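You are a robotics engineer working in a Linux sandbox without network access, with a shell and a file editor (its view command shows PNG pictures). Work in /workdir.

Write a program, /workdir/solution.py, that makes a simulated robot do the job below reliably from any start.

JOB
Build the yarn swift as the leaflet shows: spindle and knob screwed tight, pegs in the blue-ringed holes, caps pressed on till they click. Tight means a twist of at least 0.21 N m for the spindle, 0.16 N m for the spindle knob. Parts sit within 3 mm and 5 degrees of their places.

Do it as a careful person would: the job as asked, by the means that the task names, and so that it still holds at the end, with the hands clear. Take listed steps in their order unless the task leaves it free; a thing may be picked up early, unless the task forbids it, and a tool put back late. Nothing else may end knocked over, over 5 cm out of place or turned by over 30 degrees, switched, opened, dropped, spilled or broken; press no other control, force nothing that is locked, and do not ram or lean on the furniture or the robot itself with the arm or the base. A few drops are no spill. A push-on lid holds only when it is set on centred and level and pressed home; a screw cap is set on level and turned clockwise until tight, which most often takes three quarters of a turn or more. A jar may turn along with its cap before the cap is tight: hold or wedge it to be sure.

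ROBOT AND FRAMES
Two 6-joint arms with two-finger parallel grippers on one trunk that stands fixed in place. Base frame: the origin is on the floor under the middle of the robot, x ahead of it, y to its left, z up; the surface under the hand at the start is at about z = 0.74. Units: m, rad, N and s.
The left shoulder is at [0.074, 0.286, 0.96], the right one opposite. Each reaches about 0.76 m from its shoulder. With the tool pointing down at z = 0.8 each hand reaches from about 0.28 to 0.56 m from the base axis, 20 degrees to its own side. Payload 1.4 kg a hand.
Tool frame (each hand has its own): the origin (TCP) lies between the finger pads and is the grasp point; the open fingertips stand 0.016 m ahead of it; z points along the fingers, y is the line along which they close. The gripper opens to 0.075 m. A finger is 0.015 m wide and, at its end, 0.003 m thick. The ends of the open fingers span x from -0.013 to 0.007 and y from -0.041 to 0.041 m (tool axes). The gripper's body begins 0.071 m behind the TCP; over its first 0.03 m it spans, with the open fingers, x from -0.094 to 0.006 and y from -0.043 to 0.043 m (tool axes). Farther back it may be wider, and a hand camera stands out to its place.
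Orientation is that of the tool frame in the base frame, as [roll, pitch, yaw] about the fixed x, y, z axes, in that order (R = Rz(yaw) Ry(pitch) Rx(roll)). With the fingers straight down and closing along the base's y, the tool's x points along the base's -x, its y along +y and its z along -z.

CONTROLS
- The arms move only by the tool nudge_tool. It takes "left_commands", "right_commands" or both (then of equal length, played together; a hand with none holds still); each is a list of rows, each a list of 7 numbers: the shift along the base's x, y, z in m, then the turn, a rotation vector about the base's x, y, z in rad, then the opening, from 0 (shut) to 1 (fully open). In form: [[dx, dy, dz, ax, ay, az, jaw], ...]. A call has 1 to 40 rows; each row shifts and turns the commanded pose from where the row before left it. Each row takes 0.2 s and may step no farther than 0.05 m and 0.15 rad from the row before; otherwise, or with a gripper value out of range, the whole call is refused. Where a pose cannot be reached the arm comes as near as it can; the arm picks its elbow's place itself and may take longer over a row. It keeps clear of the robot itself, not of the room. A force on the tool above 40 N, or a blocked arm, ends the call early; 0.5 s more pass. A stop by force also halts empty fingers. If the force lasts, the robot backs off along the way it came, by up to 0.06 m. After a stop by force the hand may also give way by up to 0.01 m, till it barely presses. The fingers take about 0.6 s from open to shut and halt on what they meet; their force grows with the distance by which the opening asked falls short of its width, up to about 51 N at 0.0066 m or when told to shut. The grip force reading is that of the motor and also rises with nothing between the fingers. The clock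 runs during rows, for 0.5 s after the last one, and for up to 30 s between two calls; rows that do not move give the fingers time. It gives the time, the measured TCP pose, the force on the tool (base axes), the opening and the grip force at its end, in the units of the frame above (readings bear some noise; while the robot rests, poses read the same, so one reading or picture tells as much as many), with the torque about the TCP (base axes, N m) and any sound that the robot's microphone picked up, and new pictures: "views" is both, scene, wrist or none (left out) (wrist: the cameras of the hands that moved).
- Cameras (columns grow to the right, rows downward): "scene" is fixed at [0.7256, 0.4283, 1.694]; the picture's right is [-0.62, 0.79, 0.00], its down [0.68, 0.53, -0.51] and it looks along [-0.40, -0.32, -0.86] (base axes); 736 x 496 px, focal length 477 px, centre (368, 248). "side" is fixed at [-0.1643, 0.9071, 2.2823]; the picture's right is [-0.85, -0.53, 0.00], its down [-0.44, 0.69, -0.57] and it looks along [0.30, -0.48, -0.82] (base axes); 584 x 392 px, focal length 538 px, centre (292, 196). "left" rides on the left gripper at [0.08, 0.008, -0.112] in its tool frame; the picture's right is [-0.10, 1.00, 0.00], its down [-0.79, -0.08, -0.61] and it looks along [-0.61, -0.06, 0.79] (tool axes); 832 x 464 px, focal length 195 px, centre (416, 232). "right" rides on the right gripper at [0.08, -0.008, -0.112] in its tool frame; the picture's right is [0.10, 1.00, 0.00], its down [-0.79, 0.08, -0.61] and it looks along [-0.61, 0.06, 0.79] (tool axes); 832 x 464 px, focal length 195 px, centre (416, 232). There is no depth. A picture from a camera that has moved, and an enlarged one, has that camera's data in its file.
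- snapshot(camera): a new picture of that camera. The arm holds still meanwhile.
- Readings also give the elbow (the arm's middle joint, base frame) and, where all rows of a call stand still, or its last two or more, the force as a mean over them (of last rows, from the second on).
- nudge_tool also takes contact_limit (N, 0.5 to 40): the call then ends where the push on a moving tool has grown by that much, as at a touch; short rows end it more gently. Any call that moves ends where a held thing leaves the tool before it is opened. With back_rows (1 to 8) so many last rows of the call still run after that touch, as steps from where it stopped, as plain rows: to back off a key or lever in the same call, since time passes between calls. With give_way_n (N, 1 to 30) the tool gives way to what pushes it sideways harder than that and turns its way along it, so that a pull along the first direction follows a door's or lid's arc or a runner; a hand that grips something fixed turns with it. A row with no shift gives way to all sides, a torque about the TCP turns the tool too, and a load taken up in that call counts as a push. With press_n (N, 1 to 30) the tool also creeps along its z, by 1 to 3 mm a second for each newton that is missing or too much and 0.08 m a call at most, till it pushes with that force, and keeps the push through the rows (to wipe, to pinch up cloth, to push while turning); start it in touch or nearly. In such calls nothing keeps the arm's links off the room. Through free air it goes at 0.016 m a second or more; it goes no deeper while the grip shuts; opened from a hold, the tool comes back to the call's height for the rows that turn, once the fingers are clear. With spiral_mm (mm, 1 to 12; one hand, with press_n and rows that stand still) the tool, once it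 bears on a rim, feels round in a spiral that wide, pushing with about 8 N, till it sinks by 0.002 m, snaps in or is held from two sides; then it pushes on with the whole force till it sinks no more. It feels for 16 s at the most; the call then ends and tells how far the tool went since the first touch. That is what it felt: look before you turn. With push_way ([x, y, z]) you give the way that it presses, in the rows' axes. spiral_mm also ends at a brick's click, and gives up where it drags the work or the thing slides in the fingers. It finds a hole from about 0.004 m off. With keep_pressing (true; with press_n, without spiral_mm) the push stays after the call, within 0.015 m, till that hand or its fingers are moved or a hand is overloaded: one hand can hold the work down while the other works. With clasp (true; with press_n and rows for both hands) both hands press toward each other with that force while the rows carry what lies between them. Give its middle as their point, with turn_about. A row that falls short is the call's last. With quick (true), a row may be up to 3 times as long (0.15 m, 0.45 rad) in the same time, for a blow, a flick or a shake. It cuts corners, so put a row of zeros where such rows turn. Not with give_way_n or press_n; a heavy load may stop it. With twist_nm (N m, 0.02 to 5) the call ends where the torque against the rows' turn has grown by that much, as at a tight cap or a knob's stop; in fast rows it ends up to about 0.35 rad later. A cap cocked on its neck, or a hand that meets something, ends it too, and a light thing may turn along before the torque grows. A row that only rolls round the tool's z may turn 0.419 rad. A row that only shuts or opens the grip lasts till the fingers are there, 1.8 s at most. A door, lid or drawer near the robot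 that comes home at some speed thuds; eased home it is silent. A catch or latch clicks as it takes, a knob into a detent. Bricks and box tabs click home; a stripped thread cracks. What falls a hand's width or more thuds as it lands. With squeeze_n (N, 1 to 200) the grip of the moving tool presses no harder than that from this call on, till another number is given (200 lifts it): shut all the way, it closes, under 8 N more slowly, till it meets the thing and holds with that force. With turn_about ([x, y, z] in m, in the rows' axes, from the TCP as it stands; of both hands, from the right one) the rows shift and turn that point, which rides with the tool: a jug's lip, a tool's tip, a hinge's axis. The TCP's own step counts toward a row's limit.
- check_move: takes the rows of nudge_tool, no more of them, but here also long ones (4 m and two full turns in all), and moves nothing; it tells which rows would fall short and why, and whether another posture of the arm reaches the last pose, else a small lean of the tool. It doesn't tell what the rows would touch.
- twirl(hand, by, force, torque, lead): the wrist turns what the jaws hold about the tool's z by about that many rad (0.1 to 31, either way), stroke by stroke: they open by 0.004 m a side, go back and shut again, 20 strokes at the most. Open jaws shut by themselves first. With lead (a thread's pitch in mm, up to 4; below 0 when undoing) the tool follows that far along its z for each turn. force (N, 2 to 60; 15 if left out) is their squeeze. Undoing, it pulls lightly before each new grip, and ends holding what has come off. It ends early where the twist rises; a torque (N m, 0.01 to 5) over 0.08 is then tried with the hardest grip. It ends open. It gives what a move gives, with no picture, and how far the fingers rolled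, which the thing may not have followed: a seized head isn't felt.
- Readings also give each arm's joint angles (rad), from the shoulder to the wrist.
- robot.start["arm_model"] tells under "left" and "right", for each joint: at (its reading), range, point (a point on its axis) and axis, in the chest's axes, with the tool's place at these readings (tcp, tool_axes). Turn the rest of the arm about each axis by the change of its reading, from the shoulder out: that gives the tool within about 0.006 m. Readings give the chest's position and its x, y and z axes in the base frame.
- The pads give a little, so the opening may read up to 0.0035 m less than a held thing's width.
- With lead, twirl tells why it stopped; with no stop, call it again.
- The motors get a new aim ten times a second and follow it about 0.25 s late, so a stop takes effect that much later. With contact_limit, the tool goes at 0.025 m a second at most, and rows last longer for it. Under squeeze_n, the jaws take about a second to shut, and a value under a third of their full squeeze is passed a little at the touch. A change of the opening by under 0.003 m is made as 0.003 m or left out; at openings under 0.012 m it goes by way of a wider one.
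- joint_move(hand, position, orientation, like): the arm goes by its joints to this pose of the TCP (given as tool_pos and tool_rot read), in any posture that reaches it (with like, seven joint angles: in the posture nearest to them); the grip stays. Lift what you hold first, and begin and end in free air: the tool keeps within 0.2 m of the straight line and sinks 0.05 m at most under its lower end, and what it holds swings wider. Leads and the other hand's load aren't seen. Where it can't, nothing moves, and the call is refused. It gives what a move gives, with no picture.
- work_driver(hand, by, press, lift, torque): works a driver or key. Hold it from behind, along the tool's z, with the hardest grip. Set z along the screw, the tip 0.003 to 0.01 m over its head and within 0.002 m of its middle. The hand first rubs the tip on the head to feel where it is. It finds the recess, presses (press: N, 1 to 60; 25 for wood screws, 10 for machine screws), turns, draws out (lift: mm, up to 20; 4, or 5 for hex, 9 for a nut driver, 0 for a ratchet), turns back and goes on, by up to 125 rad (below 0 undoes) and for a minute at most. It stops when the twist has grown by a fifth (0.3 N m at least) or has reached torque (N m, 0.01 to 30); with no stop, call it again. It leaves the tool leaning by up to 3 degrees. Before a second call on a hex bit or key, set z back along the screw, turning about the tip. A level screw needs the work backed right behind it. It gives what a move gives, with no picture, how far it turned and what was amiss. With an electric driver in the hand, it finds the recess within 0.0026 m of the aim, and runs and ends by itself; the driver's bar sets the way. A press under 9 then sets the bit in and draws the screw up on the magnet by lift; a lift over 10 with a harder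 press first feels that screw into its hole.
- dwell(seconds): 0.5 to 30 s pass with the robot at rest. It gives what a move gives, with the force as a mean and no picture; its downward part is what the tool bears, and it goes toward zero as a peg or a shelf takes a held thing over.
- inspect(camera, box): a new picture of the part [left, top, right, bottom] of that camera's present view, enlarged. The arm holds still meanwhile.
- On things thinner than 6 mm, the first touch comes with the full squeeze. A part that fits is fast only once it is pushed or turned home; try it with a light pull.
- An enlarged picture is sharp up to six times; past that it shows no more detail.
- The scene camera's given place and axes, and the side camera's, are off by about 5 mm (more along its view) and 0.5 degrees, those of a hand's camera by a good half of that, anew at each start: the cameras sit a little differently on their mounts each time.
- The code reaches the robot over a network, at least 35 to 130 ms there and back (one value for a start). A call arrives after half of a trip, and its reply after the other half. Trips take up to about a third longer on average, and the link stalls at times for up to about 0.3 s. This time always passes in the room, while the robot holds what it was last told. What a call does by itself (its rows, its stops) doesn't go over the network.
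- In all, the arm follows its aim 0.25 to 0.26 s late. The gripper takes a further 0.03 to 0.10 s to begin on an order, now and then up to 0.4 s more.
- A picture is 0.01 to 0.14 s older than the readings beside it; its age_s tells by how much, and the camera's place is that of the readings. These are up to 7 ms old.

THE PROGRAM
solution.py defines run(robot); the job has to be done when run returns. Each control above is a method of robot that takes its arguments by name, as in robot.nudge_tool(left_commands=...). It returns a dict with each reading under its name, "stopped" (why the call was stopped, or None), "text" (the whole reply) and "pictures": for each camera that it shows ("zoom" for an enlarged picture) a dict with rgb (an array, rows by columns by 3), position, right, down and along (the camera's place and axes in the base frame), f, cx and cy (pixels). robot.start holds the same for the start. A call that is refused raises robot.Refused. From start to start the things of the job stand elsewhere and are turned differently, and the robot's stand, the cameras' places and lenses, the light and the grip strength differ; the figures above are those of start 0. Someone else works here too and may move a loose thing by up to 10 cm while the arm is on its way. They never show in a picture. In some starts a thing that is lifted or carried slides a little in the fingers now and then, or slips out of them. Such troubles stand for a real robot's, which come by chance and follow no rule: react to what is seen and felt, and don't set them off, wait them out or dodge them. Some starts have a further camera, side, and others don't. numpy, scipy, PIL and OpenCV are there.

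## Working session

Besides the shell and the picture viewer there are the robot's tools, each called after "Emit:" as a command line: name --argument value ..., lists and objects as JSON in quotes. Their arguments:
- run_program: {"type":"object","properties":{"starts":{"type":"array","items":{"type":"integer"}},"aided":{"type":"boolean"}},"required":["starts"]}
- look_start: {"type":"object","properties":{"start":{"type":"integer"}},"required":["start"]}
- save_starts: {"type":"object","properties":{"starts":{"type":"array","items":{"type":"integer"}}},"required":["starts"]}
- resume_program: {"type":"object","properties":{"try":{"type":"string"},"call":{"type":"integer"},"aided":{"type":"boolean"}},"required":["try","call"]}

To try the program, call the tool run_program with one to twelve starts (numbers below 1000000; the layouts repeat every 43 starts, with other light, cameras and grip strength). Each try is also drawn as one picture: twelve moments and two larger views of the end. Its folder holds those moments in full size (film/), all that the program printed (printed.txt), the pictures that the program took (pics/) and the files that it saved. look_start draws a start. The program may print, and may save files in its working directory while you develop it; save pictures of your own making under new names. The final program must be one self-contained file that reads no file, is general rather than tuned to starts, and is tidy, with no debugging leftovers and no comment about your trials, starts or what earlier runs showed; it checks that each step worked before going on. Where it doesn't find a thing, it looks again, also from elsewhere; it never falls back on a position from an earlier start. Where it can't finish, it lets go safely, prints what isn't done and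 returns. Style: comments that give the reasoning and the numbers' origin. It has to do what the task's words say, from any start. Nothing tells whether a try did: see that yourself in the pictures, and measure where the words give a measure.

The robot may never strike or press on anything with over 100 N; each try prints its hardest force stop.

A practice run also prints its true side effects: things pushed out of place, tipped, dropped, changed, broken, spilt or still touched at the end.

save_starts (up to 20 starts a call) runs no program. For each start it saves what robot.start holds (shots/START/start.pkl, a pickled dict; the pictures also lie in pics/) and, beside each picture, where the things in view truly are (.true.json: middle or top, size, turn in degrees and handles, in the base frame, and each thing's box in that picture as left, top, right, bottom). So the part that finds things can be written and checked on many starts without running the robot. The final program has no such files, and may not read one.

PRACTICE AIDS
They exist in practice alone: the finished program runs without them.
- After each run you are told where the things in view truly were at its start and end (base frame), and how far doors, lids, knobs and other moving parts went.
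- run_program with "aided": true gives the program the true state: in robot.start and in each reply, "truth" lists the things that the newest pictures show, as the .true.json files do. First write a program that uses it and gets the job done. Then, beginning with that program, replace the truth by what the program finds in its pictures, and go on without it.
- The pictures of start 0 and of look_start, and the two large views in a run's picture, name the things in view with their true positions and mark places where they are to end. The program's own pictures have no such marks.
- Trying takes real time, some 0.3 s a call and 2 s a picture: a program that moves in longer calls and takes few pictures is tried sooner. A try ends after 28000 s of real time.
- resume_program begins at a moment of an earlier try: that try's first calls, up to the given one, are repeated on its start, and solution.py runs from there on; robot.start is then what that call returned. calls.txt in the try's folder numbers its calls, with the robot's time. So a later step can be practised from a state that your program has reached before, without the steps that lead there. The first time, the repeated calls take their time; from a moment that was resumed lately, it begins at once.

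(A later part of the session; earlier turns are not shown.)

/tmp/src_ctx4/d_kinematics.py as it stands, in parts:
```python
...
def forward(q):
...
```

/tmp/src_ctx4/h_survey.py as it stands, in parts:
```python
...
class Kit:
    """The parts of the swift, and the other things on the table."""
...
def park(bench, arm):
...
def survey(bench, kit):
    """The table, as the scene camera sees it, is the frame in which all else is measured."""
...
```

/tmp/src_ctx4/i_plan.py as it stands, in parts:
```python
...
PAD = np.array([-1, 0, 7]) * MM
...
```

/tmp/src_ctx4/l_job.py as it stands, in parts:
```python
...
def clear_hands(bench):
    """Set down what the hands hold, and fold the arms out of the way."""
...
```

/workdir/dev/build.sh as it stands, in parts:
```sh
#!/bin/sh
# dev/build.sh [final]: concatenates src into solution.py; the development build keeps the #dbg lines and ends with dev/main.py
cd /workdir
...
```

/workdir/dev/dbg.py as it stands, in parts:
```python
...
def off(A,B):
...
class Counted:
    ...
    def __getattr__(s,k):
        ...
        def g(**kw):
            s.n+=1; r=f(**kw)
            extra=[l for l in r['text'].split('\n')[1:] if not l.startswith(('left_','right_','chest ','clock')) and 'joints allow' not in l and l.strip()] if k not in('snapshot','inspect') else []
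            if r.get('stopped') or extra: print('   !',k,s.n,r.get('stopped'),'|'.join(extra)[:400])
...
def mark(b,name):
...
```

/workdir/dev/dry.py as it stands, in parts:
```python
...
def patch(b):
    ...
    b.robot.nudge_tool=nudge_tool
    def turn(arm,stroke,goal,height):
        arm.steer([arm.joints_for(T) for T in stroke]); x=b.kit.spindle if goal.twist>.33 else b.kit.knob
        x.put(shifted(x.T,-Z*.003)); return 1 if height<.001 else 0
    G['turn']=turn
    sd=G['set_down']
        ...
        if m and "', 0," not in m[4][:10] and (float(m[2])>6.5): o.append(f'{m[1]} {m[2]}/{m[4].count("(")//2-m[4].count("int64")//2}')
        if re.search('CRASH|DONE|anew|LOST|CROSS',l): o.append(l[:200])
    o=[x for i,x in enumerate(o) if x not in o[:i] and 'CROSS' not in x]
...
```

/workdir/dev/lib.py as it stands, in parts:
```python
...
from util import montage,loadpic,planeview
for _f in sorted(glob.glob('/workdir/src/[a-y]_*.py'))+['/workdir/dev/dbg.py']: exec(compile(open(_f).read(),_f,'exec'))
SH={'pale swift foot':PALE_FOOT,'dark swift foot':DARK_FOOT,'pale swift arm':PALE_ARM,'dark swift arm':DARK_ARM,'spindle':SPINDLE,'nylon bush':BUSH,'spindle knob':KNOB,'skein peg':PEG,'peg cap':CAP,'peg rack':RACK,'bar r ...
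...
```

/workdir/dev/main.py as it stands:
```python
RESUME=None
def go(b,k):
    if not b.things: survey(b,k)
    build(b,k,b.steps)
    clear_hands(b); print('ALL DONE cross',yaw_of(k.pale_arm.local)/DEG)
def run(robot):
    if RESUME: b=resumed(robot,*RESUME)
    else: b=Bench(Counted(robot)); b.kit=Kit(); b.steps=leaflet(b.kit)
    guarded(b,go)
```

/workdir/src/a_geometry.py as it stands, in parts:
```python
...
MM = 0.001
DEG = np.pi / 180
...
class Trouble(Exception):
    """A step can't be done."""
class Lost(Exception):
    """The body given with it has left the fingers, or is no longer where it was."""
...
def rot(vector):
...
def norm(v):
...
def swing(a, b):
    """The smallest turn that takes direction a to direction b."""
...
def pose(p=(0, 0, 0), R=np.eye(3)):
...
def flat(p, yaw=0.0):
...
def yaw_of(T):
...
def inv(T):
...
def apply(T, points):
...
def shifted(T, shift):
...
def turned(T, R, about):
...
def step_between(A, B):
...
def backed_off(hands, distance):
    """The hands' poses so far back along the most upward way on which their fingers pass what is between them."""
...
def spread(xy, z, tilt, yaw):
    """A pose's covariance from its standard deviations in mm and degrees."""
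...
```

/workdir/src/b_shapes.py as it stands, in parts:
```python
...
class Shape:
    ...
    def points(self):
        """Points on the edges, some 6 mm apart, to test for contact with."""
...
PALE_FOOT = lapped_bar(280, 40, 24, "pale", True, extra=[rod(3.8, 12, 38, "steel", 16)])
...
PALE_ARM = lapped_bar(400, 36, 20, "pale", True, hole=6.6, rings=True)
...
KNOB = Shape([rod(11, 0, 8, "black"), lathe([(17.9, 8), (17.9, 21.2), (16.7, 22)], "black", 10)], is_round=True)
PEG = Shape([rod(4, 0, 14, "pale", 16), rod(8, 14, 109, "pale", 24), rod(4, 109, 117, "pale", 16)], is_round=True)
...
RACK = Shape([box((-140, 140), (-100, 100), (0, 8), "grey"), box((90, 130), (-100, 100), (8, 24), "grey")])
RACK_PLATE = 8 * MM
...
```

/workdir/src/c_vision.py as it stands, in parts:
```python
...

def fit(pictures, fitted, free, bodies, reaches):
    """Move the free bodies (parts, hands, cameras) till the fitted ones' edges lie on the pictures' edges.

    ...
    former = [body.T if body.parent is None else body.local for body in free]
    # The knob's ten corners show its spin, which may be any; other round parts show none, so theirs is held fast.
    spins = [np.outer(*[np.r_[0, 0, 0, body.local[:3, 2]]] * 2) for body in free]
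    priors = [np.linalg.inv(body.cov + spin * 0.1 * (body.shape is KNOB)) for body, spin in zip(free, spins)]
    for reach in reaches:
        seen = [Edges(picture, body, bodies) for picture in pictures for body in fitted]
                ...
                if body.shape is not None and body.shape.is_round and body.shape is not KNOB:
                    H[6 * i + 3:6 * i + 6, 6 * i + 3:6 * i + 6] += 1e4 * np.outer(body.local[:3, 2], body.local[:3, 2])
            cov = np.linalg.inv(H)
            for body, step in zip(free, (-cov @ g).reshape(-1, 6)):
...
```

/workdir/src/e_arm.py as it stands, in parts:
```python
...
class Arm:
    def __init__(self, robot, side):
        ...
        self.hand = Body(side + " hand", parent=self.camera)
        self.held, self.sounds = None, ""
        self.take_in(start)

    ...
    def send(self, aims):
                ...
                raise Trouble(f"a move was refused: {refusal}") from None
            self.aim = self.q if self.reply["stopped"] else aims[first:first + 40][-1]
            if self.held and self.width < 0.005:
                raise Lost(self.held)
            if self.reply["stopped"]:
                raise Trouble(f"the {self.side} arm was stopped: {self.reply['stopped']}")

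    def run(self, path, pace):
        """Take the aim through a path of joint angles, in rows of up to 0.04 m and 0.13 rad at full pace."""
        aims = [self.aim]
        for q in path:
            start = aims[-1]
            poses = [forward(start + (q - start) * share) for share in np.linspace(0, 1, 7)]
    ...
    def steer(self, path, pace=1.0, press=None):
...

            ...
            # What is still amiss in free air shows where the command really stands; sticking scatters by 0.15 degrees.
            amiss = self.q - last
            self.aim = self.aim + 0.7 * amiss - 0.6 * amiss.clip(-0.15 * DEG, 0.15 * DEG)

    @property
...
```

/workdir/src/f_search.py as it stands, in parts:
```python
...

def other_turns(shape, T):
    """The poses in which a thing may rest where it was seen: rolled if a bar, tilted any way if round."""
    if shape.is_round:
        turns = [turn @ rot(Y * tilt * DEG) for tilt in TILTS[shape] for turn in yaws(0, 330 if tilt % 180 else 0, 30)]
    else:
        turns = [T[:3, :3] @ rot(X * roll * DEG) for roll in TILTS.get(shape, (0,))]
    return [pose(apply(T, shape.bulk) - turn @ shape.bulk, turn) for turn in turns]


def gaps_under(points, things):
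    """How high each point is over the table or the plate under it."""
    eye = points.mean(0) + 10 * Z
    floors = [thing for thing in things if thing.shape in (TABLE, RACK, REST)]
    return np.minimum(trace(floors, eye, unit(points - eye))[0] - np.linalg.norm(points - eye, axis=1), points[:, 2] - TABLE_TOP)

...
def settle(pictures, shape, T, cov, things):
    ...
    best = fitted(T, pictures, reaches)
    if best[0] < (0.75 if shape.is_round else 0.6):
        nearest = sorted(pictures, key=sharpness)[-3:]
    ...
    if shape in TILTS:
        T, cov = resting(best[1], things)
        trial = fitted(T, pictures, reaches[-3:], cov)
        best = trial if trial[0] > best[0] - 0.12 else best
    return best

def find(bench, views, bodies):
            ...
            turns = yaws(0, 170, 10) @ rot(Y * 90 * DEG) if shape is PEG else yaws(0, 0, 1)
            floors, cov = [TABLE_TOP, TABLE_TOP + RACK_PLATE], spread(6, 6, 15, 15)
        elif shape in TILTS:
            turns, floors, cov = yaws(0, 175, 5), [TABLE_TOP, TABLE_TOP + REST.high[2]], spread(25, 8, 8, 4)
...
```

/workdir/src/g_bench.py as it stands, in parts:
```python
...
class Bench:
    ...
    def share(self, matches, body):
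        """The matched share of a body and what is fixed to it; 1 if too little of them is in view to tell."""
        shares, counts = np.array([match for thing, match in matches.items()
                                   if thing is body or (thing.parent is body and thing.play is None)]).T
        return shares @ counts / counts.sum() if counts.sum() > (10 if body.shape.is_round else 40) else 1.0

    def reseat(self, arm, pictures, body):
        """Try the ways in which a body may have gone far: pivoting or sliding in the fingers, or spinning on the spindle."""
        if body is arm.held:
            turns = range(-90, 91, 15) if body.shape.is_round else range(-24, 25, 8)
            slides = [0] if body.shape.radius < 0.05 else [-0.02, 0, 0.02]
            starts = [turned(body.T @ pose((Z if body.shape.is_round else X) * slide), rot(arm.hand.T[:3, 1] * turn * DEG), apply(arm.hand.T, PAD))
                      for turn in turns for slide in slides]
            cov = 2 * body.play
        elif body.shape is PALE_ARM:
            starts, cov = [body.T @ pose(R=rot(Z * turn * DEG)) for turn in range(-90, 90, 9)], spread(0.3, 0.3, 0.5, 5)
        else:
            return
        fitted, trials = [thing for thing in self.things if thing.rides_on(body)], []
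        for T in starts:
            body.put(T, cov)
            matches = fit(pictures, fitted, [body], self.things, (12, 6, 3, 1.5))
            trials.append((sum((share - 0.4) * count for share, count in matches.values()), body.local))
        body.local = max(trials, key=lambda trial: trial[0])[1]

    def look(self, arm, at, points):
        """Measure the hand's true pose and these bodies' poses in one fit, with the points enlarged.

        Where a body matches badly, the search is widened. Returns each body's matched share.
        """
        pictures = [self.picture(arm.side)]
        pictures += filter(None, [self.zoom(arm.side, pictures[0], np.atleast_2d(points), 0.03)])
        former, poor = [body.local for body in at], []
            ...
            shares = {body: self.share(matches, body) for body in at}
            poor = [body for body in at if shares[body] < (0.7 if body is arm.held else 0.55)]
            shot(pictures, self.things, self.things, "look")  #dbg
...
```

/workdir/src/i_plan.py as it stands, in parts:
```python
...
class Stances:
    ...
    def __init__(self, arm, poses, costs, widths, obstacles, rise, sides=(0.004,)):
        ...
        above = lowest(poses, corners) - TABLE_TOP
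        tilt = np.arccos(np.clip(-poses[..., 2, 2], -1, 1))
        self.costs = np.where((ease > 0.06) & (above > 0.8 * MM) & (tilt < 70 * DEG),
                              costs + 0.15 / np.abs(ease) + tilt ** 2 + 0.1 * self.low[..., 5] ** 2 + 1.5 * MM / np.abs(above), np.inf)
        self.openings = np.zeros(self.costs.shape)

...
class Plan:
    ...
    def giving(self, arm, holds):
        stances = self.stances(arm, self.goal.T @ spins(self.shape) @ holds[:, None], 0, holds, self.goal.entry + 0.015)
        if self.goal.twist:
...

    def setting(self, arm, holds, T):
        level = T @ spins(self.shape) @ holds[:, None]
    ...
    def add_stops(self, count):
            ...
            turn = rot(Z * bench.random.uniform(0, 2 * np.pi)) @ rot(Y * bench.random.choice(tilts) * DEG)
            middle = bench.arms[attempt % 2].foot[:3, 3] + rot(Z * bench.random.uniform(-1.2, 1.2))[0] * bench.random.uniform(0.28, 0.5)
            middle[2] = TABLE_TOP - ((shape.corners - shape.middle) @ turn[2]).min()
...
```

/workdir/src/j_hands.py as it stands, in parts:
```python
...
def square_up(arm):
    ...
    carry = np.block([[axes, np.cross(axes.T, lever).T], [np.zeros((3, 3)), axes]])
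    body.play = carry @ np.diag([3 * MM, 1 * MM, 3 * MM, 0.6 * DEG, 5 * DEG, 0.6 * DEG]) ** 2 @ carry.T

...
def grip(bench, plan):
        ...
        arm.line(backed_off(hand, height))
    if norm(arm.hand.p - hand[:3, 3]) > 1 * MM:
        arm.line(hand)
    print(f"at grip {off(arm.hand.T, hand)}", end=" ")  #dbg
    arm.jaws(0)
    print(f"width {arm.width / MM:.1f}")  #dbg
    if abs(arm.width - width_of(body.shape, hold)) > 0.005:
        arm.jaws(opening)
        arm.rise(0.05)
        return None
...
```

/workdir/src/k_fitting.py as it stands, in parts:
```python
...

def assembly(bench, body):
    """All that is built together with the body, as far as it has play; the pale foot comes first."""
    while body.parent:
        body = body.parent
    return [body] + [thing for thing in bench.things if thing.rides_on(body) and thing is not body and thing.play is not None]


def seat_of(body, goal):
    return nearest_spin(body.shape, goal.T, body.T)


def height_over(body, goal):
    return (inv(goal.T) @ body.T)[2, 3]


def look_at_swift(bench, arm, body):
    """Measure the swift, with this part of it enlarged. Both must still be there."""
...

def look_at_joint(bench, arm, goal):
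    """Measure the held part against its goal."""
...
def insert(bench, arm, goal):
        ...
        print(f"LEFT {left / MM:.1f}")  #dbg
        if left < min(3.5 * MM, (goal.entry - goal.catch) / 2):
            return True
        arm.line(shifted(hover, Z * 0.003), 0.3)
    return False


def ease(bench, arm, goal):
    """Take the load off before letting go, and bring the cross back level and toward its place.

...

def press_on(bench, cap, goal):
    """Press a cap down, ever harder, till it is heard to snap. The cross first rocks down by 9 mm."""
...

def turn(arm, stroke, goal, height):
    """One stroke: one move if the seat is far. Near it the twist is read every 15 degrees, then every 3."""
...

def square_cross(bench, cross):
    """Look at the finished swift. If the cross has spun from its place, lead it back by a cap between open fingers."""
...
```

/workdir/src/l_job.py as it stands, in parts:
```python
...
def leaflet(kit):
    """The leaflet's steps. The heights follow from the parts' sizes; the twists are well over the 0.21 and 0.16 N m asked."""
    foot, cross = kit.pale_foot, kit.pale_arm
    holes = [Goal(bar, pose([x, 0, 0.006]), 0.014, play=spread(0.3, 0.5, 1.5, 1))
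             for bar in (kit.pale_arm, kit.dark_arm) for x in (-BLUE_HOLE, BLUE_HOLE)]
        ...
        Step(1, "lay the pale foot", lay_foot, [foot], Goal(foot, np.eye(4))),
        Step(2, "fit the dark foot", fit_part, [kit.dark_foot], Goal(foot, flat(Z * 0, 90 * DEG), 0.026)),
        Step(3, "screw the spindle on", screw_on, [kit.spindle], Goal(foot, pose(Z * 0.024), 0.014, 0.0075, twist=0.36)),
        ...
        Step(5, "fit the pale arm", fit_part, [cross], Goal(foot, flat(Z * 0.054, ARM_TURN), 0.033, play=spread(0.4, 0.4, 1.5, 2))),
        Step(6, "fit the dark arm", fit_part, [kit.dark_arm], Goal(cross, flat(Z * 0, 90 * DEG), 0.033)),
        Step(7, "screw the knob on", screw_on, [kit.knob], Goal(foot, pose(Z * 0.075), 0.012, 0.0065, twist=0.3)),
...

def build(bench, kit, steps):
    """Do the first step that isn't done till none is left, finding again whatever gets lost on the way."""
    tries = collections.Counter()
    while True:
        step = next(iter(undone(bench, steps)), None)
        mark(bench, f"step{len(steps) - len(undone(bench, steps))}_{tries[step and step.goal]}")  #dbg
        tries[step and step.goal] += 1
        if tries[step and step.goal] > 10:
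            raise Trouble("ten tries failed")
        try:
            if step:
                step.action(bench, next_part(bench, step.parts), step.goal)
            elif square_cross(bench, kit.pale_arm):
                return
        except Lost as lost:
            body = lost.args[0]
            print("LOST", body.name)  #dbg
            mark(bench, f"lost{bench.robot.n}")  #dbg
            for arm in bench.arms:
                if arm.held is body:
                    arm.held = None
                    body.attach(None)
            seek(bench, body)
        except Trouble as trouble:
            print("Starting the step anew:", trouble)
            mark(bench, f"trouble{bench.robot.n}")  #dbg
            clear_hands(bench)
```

```bash
cd /workdir; cp -r src /tmp/src_ctx5; python - <<'E'
def sub(p,a,b,n=1):
    s=open(p).read(); assert s.count(a)>=1,(p,a); s=s.replace(a,b) if n==0 else s.replace(a,b,n); open(p,'w').write(s)
# vision: spin handling
sub('src/c_vision.py','''    # The knob's ten corners show its spin, which may be any; other round parts show none, so theirs is held fast.
    spins = [np.outer(*[np.r_[0, 0, 0, body.local[:3, 2]]] * 2) for body in free]
    priors = [np.linalg.inv(body.cov + spin * 0.1 * (body.shape is KNOB)) for body, spin in zip(free, spins)]
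''','''    # The knob's ten corners show its spin, which may be any; other round parts show none, so theirs is held fast.
    priors = [np.linalg.inv(body.cov + 0.1 * spin_of(body) * (body.shape is KNOB)) for body in free]
''')
sub('src/c_vision.py','''                    H[6 * i + 3:6 * i + 6, 6 * i + 3:6 * i + 6] += 1e4 * np.outer(body.local[:3, 2], body.local[:3, 2])
''','''                    H[block, block] += 1e4 * spin_of(body)
''')
sub('src/c_vision.py','''def fit(pictures, fitted, free, bodies, reaches):''','''def spin_of(body):
    """The part of a step that turns a body about its own axis, as a matrix."""
    way = np.r_[0, 0, 0, body.local[:3, 2]]
    return np.outer(way, way)


def fit(pictures, fitted, free, bodies, reaches):''')

# arm: mishaps
sub('src/e_arm.py','''        self.held, self.sounds = None, ""
''','''        self.held, self.sounds, self.mishaps = None, "", []
''')
sub('src/e_arm.py','''            self.aim = self.q if self.reply["stopped"] else aims[first:first + 40][-1]
            if self.held and self.width < 0.005:
                raise Lost(self.held)
            if self.reply["stopped"]:
                raise Trouble(f"the {self.side} arm was stopped: {self.reply['stopped']}")
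''','''            self.aim = self.q if self.reply["stopped"] else aims[first:first + 40][-1]
            if self.held and self.width < 0.005:
                raise Lost(self.held)
            if self.reply["stopped"] or ("leant on" in self.reply["text"] and not self.near_mishap()):
                self.mishaps.append(self.q)
                raise Trouble(f"the {self.side} arm met something: {self.reply['stopped'] or 'it leant on it'}")

    def near_mishap(self):
        """Whether the arm is still on its way out from its last mishap."""
        return any(norm(self.q - q) < 0.3 for q in self.mishaps[-1:])
''')
sub('src/e_arm.py','''            amiss = self.q - last
''','''            amiss = self.q - last
            if norm((forward(self.q) - forward(last))[:3, 3]) > 0.008: print("AMISS", off(forward(self.q), forward(last)))  #dbg
''')

# bench
sub('src/g_bench.py','''        """The matched share of a body and what is fixed to it; 1 if too little of them is in view to tell."""
        shares, counts = np.array([match for thing, match in matches.items()
                                   if thing is body or (thing.parent is body and thing.play is None)]).T''',
'''        """The matched share of a body and what can't spin on it; 1 if too little of them is in view to tell."""
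        shares, counts = np.array([match for thing, match in matches.items()
                                   if thing is body or (thing.parent is body and thing.shape is not PALE_ARM)]).T''')
s=open('src/g_bench.py').read()
a=s.index('    def reseat('); b=s.index('    def look(')
s=s[:a]+'''    def reseat(self, arm, pictures, body):
        """Try the ways in which a body may have gone far and still match in part.

        It may pivot or slide in the fingers, the cross may spin, and the base may be moved along a foot.
        Another pose is taken only if it matches clearly better than the present one.
        """
        if body is arm.held:
            turns = range(-90, 91, 15) if body.shape.is_round else range(-24, 25, 8)
            slides = [0] if body.shape.radius < 0.05 else [-0.02, 0, 0.02]
            starts = [turned(body.T @ pose((Z if body.shape.is_round else X) * slide), rot(arm.hand.T[:3, 1] * turn * DEG), apply(arm.hand.T, PAD))
                      for turn in turns for slide in slides]
            cov = 4 * body.play
        elif body.shape is PALE_ARM:
            starts, cov = [body.T @ pose(R=rot(Z * turn * DEG)) for turn in range(-90, 90, 9)], spread(0.3, 0.3, 0.5, 5)
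        elif body.shape is PALE_FOOT:
            starts, cov = [body.T @ pose(way * slide) for way in (X, Y) for slide in np.arange(-0.1, 0.11, 0.02)], spread(10, 0.3, 0.1, 3)
        else:
            return
        fitted, trials = [thing for thing in self.things if thing.rides_on(body)], []
        for T in [body.T, *starts]:
            body.put(T, cov)
            matches = fit(pictures, fitted, [body], self.things, (12, 6, 3, 1.5))
            trials.append((sum((share - (0.5 if trials else 0.4)) * count for share, count in matches.values()), body.local))
        body.local = max(trials, key=lambda trial: trial[0])[1]

'''+s[b:]
s=s.replace("(0.7 if body is arm.held else 0.55)","(0.7 if body is arm.held or body.shape is PALE_FOOT else 0.55)")
open('src/g_bench.py','w').write(s)

# search
sub('src/f_search.py','''    """The poses in which a thing may rest where it was seen: rolled if a bar, tilted any way if round."""
    if shape.is_round:
        turns = [turn @ rot(Y * tilt * DEG) for tilt in TILTS[shape] for turn in yaws(0, 330 if tilt % 180 else 0, 30)]
    else:
        turns = [T[:3, :3] @ rot(X * roll * DEG) for roll in TILTS.get(shape, (0,))]
    return [pose(apply(T, shape.bulk) - turn @ shape.bulk, turn) for turn in turns]
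''','''    """Other poses in which a thing may rest where it was seen: tilted any way if round, rolled or slid along if a bar."""
    if shape.is_round:
        turns = [turn @ rot(Y * tilt * DEG) for tilt in TILTS[shape] for turn in yaws(0, 330 if tilt % 180 else 0, 30)]
    else:
        turns = [T[:3, :3] @ rot(X * roll * DEG) for roll in TILTS.get(shape, (0,))]
    slides = np.arange(-0.105, 0.11, 0.015) if shape in TILTS and not shape.is_round else []
    return [pose(apply(T, shape.bulk) - turn @ shape.bulk, turn) for turn in turns] + [T @ pose(X * slide) for slide in slides]
''')
sub('src/f_search.py','other_turns','other_poses',0)
sub('src/f_search.py','''    if best[0] < (0.75 if shape.is_round else 0.6):''','''    if best[0] < (0.75 if shape in TILTS else 0.6):''')
sub('src/f_search.py','''    """How high each point is over the table or the plate under it."""
    eye = points.mean(0) + 10 * Z
    floors = [thing for thing in things if thing.shape in (TABLE, RACK, REST)]
''','''    """How high each point is over the table, a plate or a bar of the swift."""
    eye = points.mean(0) + 10 * Z
    floors = [thing for thing in things if thing.shape in (TABLE, RACK, REST)
              or (thing.goal and not thing.shape.is_round and thing.middle[2] < points[:, 2].min())]
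''')
sub('src/f_search.py','''        T, cov = resting(best[1], things)
        trial = fitted(T, pictures, reaches[-3:], cov)
        best = trial if trial[0] > best[0] - 0.12 else best
''','''        T, cov = resting(best[1], things)
        trial = fitted(T, pictures, reaches[-3:], cov)
        best = trial if trial[0] > best[0] - 0.12 and T[2, 3] > best[1].p[2] - 0.02 else best
''')
sub('src/f_search.py','''            floors, cov = [TABLE_TOP, TABLE_TOP + RACK_PLATE], spread(6, 6, 15, 15)
''','''            tops = {round(bar.p[2] + bar.shape.solids[0].corners[:, 2].max(), 2) for bar in bench.things if bar.goal and not bar.shape.is_round}
            floors, cov = [TABLE_TOP, TABLE_TOP + RACK_PLATE, *tops], spread(6, 6, 15, 15)
''')

# plan
sub('src/i_plan.py','''        tilt = np.arccos(np.clip(-poses[..., 2, 2], -1, 1))
''','''        tilt = np.arccos(np.clip(-poses[..., 2, 2], -1, 1))
        # Postures in which something went wrong are shunned.
        costs = costs + sum(3 * np.exp(-np.sum((self.low - q) ** 2, -1) / 0.3 ** 2) for q in arm.mishaps)
''')
s=open('src/i_plan.py').read()
a=s.index('        stances = self.stances(arm, self.goal.T @ spins'); b=s.index('    def setting(')
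s=s[:a]+'''        return self.stances(arm, self.goal.T @ spins(self.shape) @ holds[:, None], 0, holds, self.goal.entry + 0.015)

'''+s[b:]
s=s.replace("bench.random.uniform(0.28, 0.5)","bench.random.uniform(0.25, 0.55)")
open('src/i_plan.py','w').write(s)

# hands
sub('src/j_hands.py','''    body.play = carry @ np.diag([3 * MM, 1 * MM, 3 * MM, 0.6 * DEG, 5 * DEG, 0.6 * DEG]) ** 2 @ carry.T''',
'''    body.play = carry @ np.diag([2.5 * MM, 1 * MM, 2.5 * MM, 0.6 * DEG, 3 * DEG, 0.6 * DEG]) ** 2 @ carry.T''')
sub('src/j_hands.py','''    if norm(arm.hand.p - hand[:3, 3]) > 1 * MM:
        arm.line(hand)
    print(f"at grip {off(arm.hand.T, hand)}", end=" ")  #dbg
    arm.jaws(0)
    print(f"width {arm.width / MM:.1f}")  #dbg
    if abs(arm.width - width_of(body.shape, hold)) > 0.005:
        arm.jaws(opening)
''','''    if 1 * MM < norm(arm.hand.p - hand[:3, 3]) < 7 * MM:
        arm.line(hand)
    print(f"at grip {off(arm.hand.T, hand)}", end=" ")  #dbg
    if norm(arm.hand.p - hand[:3, 3]) < 5 * MM:
        arm.jaws(0)
    print(f"width {arm.width / MM:.1f}")  #dbg
    if arm.opening or abs(arm.width - width_of(body.shape, hold)) > 0.005:
        arm.mishaps.append(arm.joints_for(hand))
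        arm.jaws(opening)
''')
E
```

```text
(no output)
```

```bash
cd /workdir; python - <<'E'
def sub(p,a,b,n=1):
    s=open(p).read(); assert s.count(a)>=1,(p,a); s=s.replace(a,b) if n==0 else s.replace(a,b,n); open(p,'w').write(s)
def cut(p,start,end,new):
    s=open(p).read(); a=s.index(start); b=s.index(end,a); open(p,'w').write(s[:a]+new+s[b:])
p='src/k_fitting.py'
cut(p,'def assembly(','def seat_of(','''def assembly(bench, body):
    """The pale foot under this body, and all that has play on it.

    Each is put back on its seat, so that errors don't add up from look to look.
    """
    while body.parent:
        body = body.parent
    body.put(flat([*body.p[:2], TABLE_TOP], yaw_of(body.T)))
    parts = [thing for thing in bench.things if thing.rides_on(body) and thing is not body and thing.play is not None]
    for part in parts:
        if part.goal:
            part.local = pose(part.goal.local[:3, 3], part.local[:3, :3])
    return [body, *parts]


''')
cut(p,'def look_at_swift(','def look_at_joint(','''def is_on(body, goal, height):
    """Whether a part sits over its goal within the 3 mm and 5 degrees allowed, and no higher than this."""
    miss = step_between(seat_of(body, goal), body.T)
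    return norm(miss[:2]) < 3 * MM and miss[2] < height and norm(miss[3:5]) < 5 * DEG


def look_at_swift(bench, arm, body, least=0.35):
    """Measure the swift, with this part of it enlarged. The base must still be there, and the part match at least so well."""
    swift = assembly(bench, body)
    shares = bench.look(arm, swift, body.middle)
    if shares[swift[0]] < 0.35:
        raise Lost(swift[0])
    if shares[body] < least:
        raise Lost(body)


''')
sub(p,'(goal.entry - goal.catch) / 2)','0.4 * (goal.entry - goal.catch))')
sub(p,'''        arm.line(shifted(hover, Z * 0.003), 0.3)
    return False''','''        arm.line(shifted(hover, Z * 0.003), 0.3)
    arm.mishaps.append(arm.q)
    return False''')
cut(p,'def ease(','def press_on(','''def set_level(body):
    body.local = pose(body.goal.local[:3, 3], swing(body.local[:3, 2], Z) @ body.local[:3, :3])


def ease(arm, goal):
    """Take the load off before letting go. With a part of the cross in hand, lead that level and toward its place.

    Let go while it is rocked, the cross would kick against the fingers and spin.
    """
    body = goal.target
    while body.parent:
        set_level(body)
        if body.shape is PALE_ARM:
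            amiss = step_between(body.T, seat_of(body, body.goal))[5]
            body.local = body.local @ pose(R=rot(Z * np.clip(amiss, -10 * DEG, 10 * DEG)))
        body = body.parent
    arm.line(shifted(seat_of(arm.held, goal), Z * goal.catch * bool(goal.twist)) @ arm.grasp, 0.15, press=0)


def build_in(body, goal):
    body.goal, body.play = goal, goal.play
    set_level(body)


def fit_part(bench, body, goal):
    """Fit a part that drops into its place, and look whether it stays there."""
    if not is_on(body, goal, 3 * MM) or any(arm.held is body for arm in bench.arms):
        arm = fetch(bench, body, goal)
        if not insert(bench, arm, goal):
            return
        ease(arm, goal)
        let_go(arm, goal.target)
        body.play = spread(0.4, 1.5, 1, 1.5)
        look_at_swift(bench, arm, body)
        print(f"SEATED? {body.name} {off(body.T, seat_of(body, goal))}")  #dbg
    # A peg's height shows badly, and the press on its cap will send it home.
    if is_on(body, goal, (6 if body.shape is PEG else 3) * MM):
        body.attach(goal.target)
        build_in(body, goal)


''')
sub(p,'    ease(bench, arm, goal)\n','    ease(arm, goal)\n')
cut(p,'def turn(','def square_cross(','''def turn(arm, stroke, goal, far):
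    """One stroke: one move if the seat is far. Near it the twist is read every 15 degrees, then every 3."""
    arm.steer([arm.joints_for(stroke[0])], press=12)
    path = [arm.joints_for(shifted(T, -Z * PITCH * i / 24)) for i, T in enumerate(stroke)]
    if far:
        arm.steer(path[1:], 0.8, press=12)
    else:
        steps, done = np.vstack([np.linspace(a, b, 5, endpoint=False) for a, b in zip(path, path[1:])]), 0
        while done + 5 < len(steps) and twist_of(arm) < goal.twist:
            done += 5 if twist_of(arm) < 0.12 else 1
            arm.steer([steps[done]], 0.8, press=12)
            print(f"{twist_of(arm) * 100:.0f}", end=" ")  #dbg
    twist = twist_of(arm)
    print(f"twist {twist:.2f}")  #dbg
    arm.steer([arm.q], press=0)
    return twist


def tighten(bench, arm, body, goal, to_go):
    """Turn a part down its thread, stroke by stroke, till it is tight. It has at least so far to go.

    The hand bears down with 12 N all the while. That gives the feet some 0.5 N m of hold on the mat: enough
    to tighten against, and they would slip before a thread came to harm.
    """
    width, twist = 2 * body.shape.high[0], None
    for number in range(60):
        # A look is needed where the part wasn't felt or the feet may have slipped, and else at every third stroke.
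        if twist is None or twist > 0.15 or number % 3 == 0:
            body.put(shifted(goal.T, Z * np.clip(height_over(body, goal), 0, goal.catch)))
            body.play = spread(0.1, 1.5, 0.1, 1)
            look_at_swift(bench, arm, body, 0.25 if twist is None else 0)
        # A twist that comes while the part is still high is a jam, not the seat.
        if twist and twist >= goal.twist and min(to_go, height_over(body, goal)) < 2 * MM:
            print(f"TIGHT h {height_over(body, goal) / MM:.1f} to go {to_go / MM:.1f}")  #dbg
            build_in(body, goal)
            return arm.rise(0.06)
        stroke = free_stroke(bench, arm, body, goal)
        if len(stroke) < 3:
            raise Trouble(f"no room to turn the {body.name}")
        now = np.argmax(stroke[:, :3, 0] @ arm.hand.T[:3, 0])
        arm.steer([arm.joints_for(T) for T in stroke[now::-1]])
        print(f"stroke {number} h {height_over(body, goal) / MM:.1f} hand {off(arm.hand.T, stroke[0]).split(' |')[0]}) yaw {yaw_of(goal.T) / DEG:.0f}", end=" ")  #dbg
        arm.jaws(0)
        twist = turn(arm, stroke, goal, to_go > 1.2 * MM) if abs(arm.width - width) < 0.005 else None
        if twist is not None and twist < goal.twist:
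            advance = PITCH * (len(stroke) - 1) / 24
            to_go -= advance
            body.put(shifted(body.T, -Z * advance))
        arm.jaws(width + 0.012)
    raise Trouble(f"the {body.name} didn't become tight")


def screw_on(bench, body, goal):
    """Set a part on its thread, and tighten it with the hand that has the longer stroke there."""
    if is_on(body, goal, goal.catch + 2 * MM) and all(arm.held is not body for arm in bench.arms):
        clear_hands(bench)
        body.attach(goal.target)
        to_go = height_over(body, goal) - 2 * MM
    else:
        arm, to_go = fetch(bench, body, goal), goal.catch
        if not insert(bench, arm, goal):
            return
        ease(arm, goal)
        let_go(arm, goal.target)
    arm, stroke = max(((arm, free_stroke(bench, arm, body, goal)) for arm in bench.arms),
                      key=lambda choice: len(choice[1]) - norm(choice[0].hand.p - body.p))
    if len(stroke) < 3:
        raise Trouble(f"no room to turn the {body.name}")
    park(bench, bench.other(arm))
    arm.opening = 2 * body.shape.high[0] + 0.012
    bench.travel(arm, arm.joints_for(backed_off(stroke[0], body.shape.high[2])))
    tighten(bench, arm, body, goal, to_go)


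''')
p='src/l_job.py'
sub(p,'''    foot, cross = kit.pale_foot, kit.pale_arm
''','''    # A lapped bar can turn by a degree in its notch.
    foot, cross, lapped = kit.pale_foot, kit.pale_arm, spread(0.15, 0.1, 0.05, 0.6)
''')
sub(p,"Goal(foot, flat(Z * 0, 90 * DEG), 0.026))","Goal(foot, flat(Z * 0, 90 * DEG), 0.026, play=lapped))")
sub(p,"Goal(cross, flat(Z * 0, 90 * DEG), 0.033))","Goal(cross, flat(Z * 0, 90 * DEG), 0.033, play=lapped))")
E
sed -n '/^def press_on/,/^def twist_of/p' src/k_fitting.py
```

```text
def press_on(bench, cap, goal):
    """Press a cap down, ever harder, till it is heard to snap. The cross first rocks down by 9 mm."""
    arm = fetch(bench, cap, goal)
    arm.sounds, level = "", goal.T[2, 3]
    if not insert(bench, arm, goal):
        return
    seat = pose([*cap.p[:2], level - 0.009], cap.T[:3, :3])
    for press in (8, 12, 15, 18, 21, 24):
        if "snap" not in arm.sounds and cap.p[2] > seat[2, 3] - 0.013:
            arm.line(seat @ arm.grasp, 0.15, press=press)
            print(f"press {press} {off(cap.T, seat)}", end=" ")  #dbg
    ease(arm, goal)
    if "snap" in arm.sounds:
        let_go(arm, goal.target)
        build_in(cap, goal)
        cap.play = spread(0.3, 1, 0.5, 1)
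        look_at_swift(bench, arm, cap)
        print(f"SEATED? cap {off(cap.T, seat_of(cap, goal))}")  #dbg
        build_in(cap, goal)


def twist_of(arm):
```

```bash
cd /workdir; python - <<'E'
def sub(p,a,b,n=1):
    s=open(p).read(); assert s.count(a)>=1,(p,a); s=s.replace(a,b) if n==0 else s.replace(a,b,n); open(p,'w').write(s)
p='src/k_fitting.py'
sub(p,'''        arm.steer([arm.joints_for(T) for T in stroke[now::-1]])
''','''        if not number:
            arm.line(stroke[now])
        arm.steer([arm.joints_for(T) for T in stroke[now::-1]])
''')
p='src/l_job.py'
s=open(p).read(); s=s[:s.index('def build(')]+'''def build(bench, kit, steps):
    """Do the first step that isn't done till none is left, finding again whatever gets lost on the way."""
    tries, missing, troubles = collections.Counter(), [], 0
    while True:
        step = next(iter(undone(bench, steps)), None)
        part, task = (next_part(bench, step.parts), step.goal) if step else (kit.pale_arm, None)
        mark(bench, f"step{len(steps) - len(undone(bench, steps))}_{tries[task]}")  #dbg
        tries[task] += 1
        if tries[task] > 15:
            raise Trouble("fifteen tries failed")
        try:
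            if troubles:
                clear_hands(bench)
                # Where the same step runs into trouble twice running, the part may not lie as was thought.
                if troubles > 1 and not missing and part.parent is None:
                    missing.append(part)
            if missing:
                seek(bench, missing[-1])
                missing.pop()
            elif step:
                step.action(bench, part, step.goal)
            elif square_cross(bench, kit.pale_arm):
                return
            troubles = 0
        except Lost as lost:
            body = lost.args[0]
            print("LOST", body.name)  #dbg
            for arm in bench.arms:
                if arm.held is body:
                    arm.held = None
                    body.attach(None)
            missing += [body] * (body not in missing)
        except Trouble as trouble:
            print("Starting the step anew:", trouble)
            troubles += 1


def finish(bench, steps):
    """Set down what is still in hand, fold the arms away, and tell what isn't done."""
    for _ in range(3):
        try:
            clear_hands(bench)
            break
        except Lost:
            for arm in bench.arms:
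                arm.held = None if arm.width < 0.005 else arm.held
        except Trouble as trouble:
            print("The hands aren't clear yet:", trouble)
    left = collections.Counter(step.name for step in undone(bench, steps))
    print("Not done: " + ", ".join(name + f" ({count} times)" * (count > 1) for name, count in left.items()) if left else "The swift is built.")
'''
open(p,'w').write(s)
open('src/z_run.py','w').write('''

def run(robot):
    bench, kit = Bench(robot), Kit()
    steps = leaflet(kit)
    try:
        survey(bench, kit)
        build(bench, kit, steps)
    except Trouble as trouble:
        print("Giving up:", trouble)
    finally:
        finish(bench, steps)
''')
sub('dev/main.py',"clear_hands(b); print('ALL DONE cross'","finish(b,b.steps); print('ALL DONE cross'")
sub('dev/dbg.py',"'chest ','clock'))","'chest ','clock','stops so far'))")
sub('dev/dry.py','''    def turn(arm,stroke,goal,height):
        arm.steer([arm.joints_for(T) for T in stroke]); x=b.kit.spindle if goal.twist>.33 else b.kit.knob
        x.put(shifted(x.T,-Z*.003)); return 1 if height<.001 else 0
''','''    def turn(arm,stroke,goal,far):
        arm.steer([arm.joints_for(T) for T in stroke]); return 0.01 if far else 1
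''')
sub('dev/dry.py',"'CRASH|DONE|anew|LOST|CROSS'","'CRASH|DONE|anew|LOST|CROSS|Not done'")
E
cat > /tmp/dryall.sh <<'E'
cd /workdir; export OMP_NUM_THREADS=1
echo "$@" | tr ' ' '\n' | xargs -P 2 -n 1 python dev/dry.py 2>&1 | cut -c1-420
E
time sh /tmp/dryall.sh 1 6 7 8 15 0
```

```text
6 23s site 1.5 (array([ 0.39, -0.01]), 5) from [ spindle 7.1/1; pale arm 8.0/1; ALL DONE
1 24s site 5.7 (array([ 0.42, -0.01]), 55) from  spindle 17.3/3; spindle 12.3/2; ALL DONE
7 22s site 2.1 (array([ 0.39, -0.02]), 91) from  spindle 8.4/1; ALL DONE
8 26s site 7.4 (array([0.34, 0.06]), 92) from [0 spindle 10.9/2; ALL DONE
0 23s site 0.1 None from [ 0.36 -0.01] spindle 10.7/1; ALL DONE
15 449s site 6.6 (array([0.35, 0.06]), 95) from [0 spindle 8.6/1; Starting the step anew: no grip brings the cap to its place; Starting the step anew: the cap wasn't found; CRASH Trouble('fifteen tries failed') build:103 < <module>:58
real	8m15.928s
user	9m19.201s
sys	0m4.048s
```

```bash
cd /workdir && wc -l src/*.py dev/*.py && cat dev/build.sh && cat dev/main.py && cat dev/dbg.py
```

```text
   102 src/a_geometry.py
   155 src/b_shapes.py
   280 src/c_vision.py
    45 src/d_kinematics.py
   178 src/e_arm.py
   205 src/f_search.py
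   156 src/g_bench.py
    99 src/h_survey.py
   254 src/i_plan.py
   166 src/j_hands.py
   297 src/k_fitting.py
   143 src/l_job.py
    12 src/z_run.py
    66 dev/dbg.py
    68 dev/dry.py
    43 dev/lib.py
     9 dev/main.py
    30 dev/mock.py
    19 dev/relook.py
    15 dev/replay.py
    34 dev/util.py
  2376 total
#!/bin/sh
# dev/build.sh [final]: concatenates src into solution.py; the development build keeps the #dbg lines and ends with dev/main.py
cd /workdir
if [ "$1" = final ]; then cat src/[a-z]_*.py | grep -v '#dbg$' > solution.py
else (cat src/[a-y]_*.py; cat dev/dbg.py; cat dev/main.py) > solution.py; fi
RESUME=None
def go(b,k):
    if not b.things: survey(b,k)
    build(b,k,b.steps)
    finish(b,b.steps); print('ALL DONE cross',yaw_of(k.pale_arm.local)/DEG)
def run(robot):
    if RESUME: b=resumed(robot,*RESUME)
    else: b=Bench(Counted(robot)); b.kit=Kit(); b.steps=leaflet(b.kit)
    guarded(b,go)

# ---- development helpers
import os,pickle,time,glob,json
from PIL import Image
np.set_printoptions(precision=2,suppress=True,linewidth=170)
def off(A,B):
    d=step_between(B,A); return '('+' '.join(f'{v:.1f}' for v in d[:3]/MM)+' | '+' '.join(f'{v:.1f}' for v in d[3:]/DEG)+')'
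def draw(picture,fitted,bodies,reach=1.5):
    im=picture.rgb.clip(0,255).astype(np.uint8)
    for b in fitted:
        e=Edges(picture,b,bodies)
        if not len(e.local): continue
        e.search(reach*MM); _,miss,_=e.misses()
        ok=(np.abs(miss)<0.5*MM+0.8/e.scale)&(e.weight>0.1)
        for p,o,c in zip(picture.project(apply(b.T,e.local)),ok,e.crease):
            cv2.circle(im,tuple(np.round((p-0.5)*16).astype(int)),18,((0,0,255) if c else (255,0,255)) if o else (255,0,0),-1,cv2.LINE_AA,4)
    return im
SHOTS=[0]
def shot(pictures,fitted,bodies,tag):
    SHOTS[0]+=1; ims=[draw(p,fitted,bodies) for p in pictures]; H=max(i.shape[0] for i in ims)
    Image.fromarray(np.hstack([np.pad(i,((0,H-i.shape[0]),(0,0),(0,0))) for i in ims])).save(f's{SHOTS[0]:03d}_{tag}.jpg',quality=80)
    print(f'[{SHOTS[0]}]',end=' ')
_SHAPES={k:v for k,v in list(globals().items()) if isinstance(v,Shape)}
_CLASSES={k:v for k,v in list(globals().items()) if isinstance(v,type) and k in('Body','Arm','Bench','Kit','Goal','Solid','Shape','Step')}
_FUNCS={k:globals()[k] for k in('lay_foot','fit_part','screw_on','press_on')}
def save_state(b,name):
    class P(pickle.Pickler):
        def persistent_id(s,o):
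            if isinstance(o,Shape):
                for k,v in _SHAPES.items():
                    if v is o: return k
                return 'none'
            if isinstance(o,type) and o.__name__ in _CLASSES: return o.__name__
            if callable(o) and getattr(o,'__name__','') in _FUNCS: return o.__name__
            if o is b.robot and o is not None: return 'robot'
            if isinstance(o,Picture) or (isinstance(o,dict) and 'rgb' in o): return 'none'
    with open(name+'.pkl','wb') as f: P(f).dump(b)
def load_state(robot,path):
    class U(pickle.Unpickler):
        def persistent_load(s,k): return robot if k=='robot' else None if k=='none' else {**_SHAPES,**_CLASSES,**_FUNCS}[k]
    b=U(open(path,'rb')).load()
    for a in b.arms: a.hand.shape=hand_shape(round(a.width/MM))
    return b
class Counted:
    def __init__(s,r): s.r=r; s.n=0; s.start=r.start; s.Refused=r.Refused
    def __getattr__(s,k):
        f=getattr(s.r,k)
        def g(**kw):
            s.n+=1; r=f(**kw)
            extra=[l for l in r['text'].split('\n')[1:] if not l.startswith(('left_','right_','chest ','clock','stops so far')) and 'joints allow' not in l and l.strip()] if k not in('snapshot','inspect') else []
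            if r.get('stopped') or extra: print('   !',k,s.n,r.get('stopped'),'|'.join(extra)[:400])
            return r
        return g
import traceback
def here(): return int(os.path.basename(os.getcwd()).split('start')[1])
def resumed(robot,run,name):
    b=load_state(Counted(robot),f'/workdir/runs/{run}_start{here()}/{name}.pkl')
    b.robot.n=getattr(b,'ncalls',0); return b
def mark(b,name):
    b.ncalls=b.robot.n
    if name=='take': return save_state(b,f'take{b.ncalls}')
    save_state(b,name); print(f'== {name} call {b.robot.n} t {max(a.reply["clock"] for a in b.arms):.0f} cpu {time.process_time():.0f}')
def guarded(b,f):
    try: f(b,b.kit)
    except Exception as e:
        tb=traceback.extract_tb(e.__traceback__); print('CRASH',repr(e),' < '.join(f'{t.name}:{t.lineno}' for t in tb[::-1][:6])); mark(b,'crash')
```

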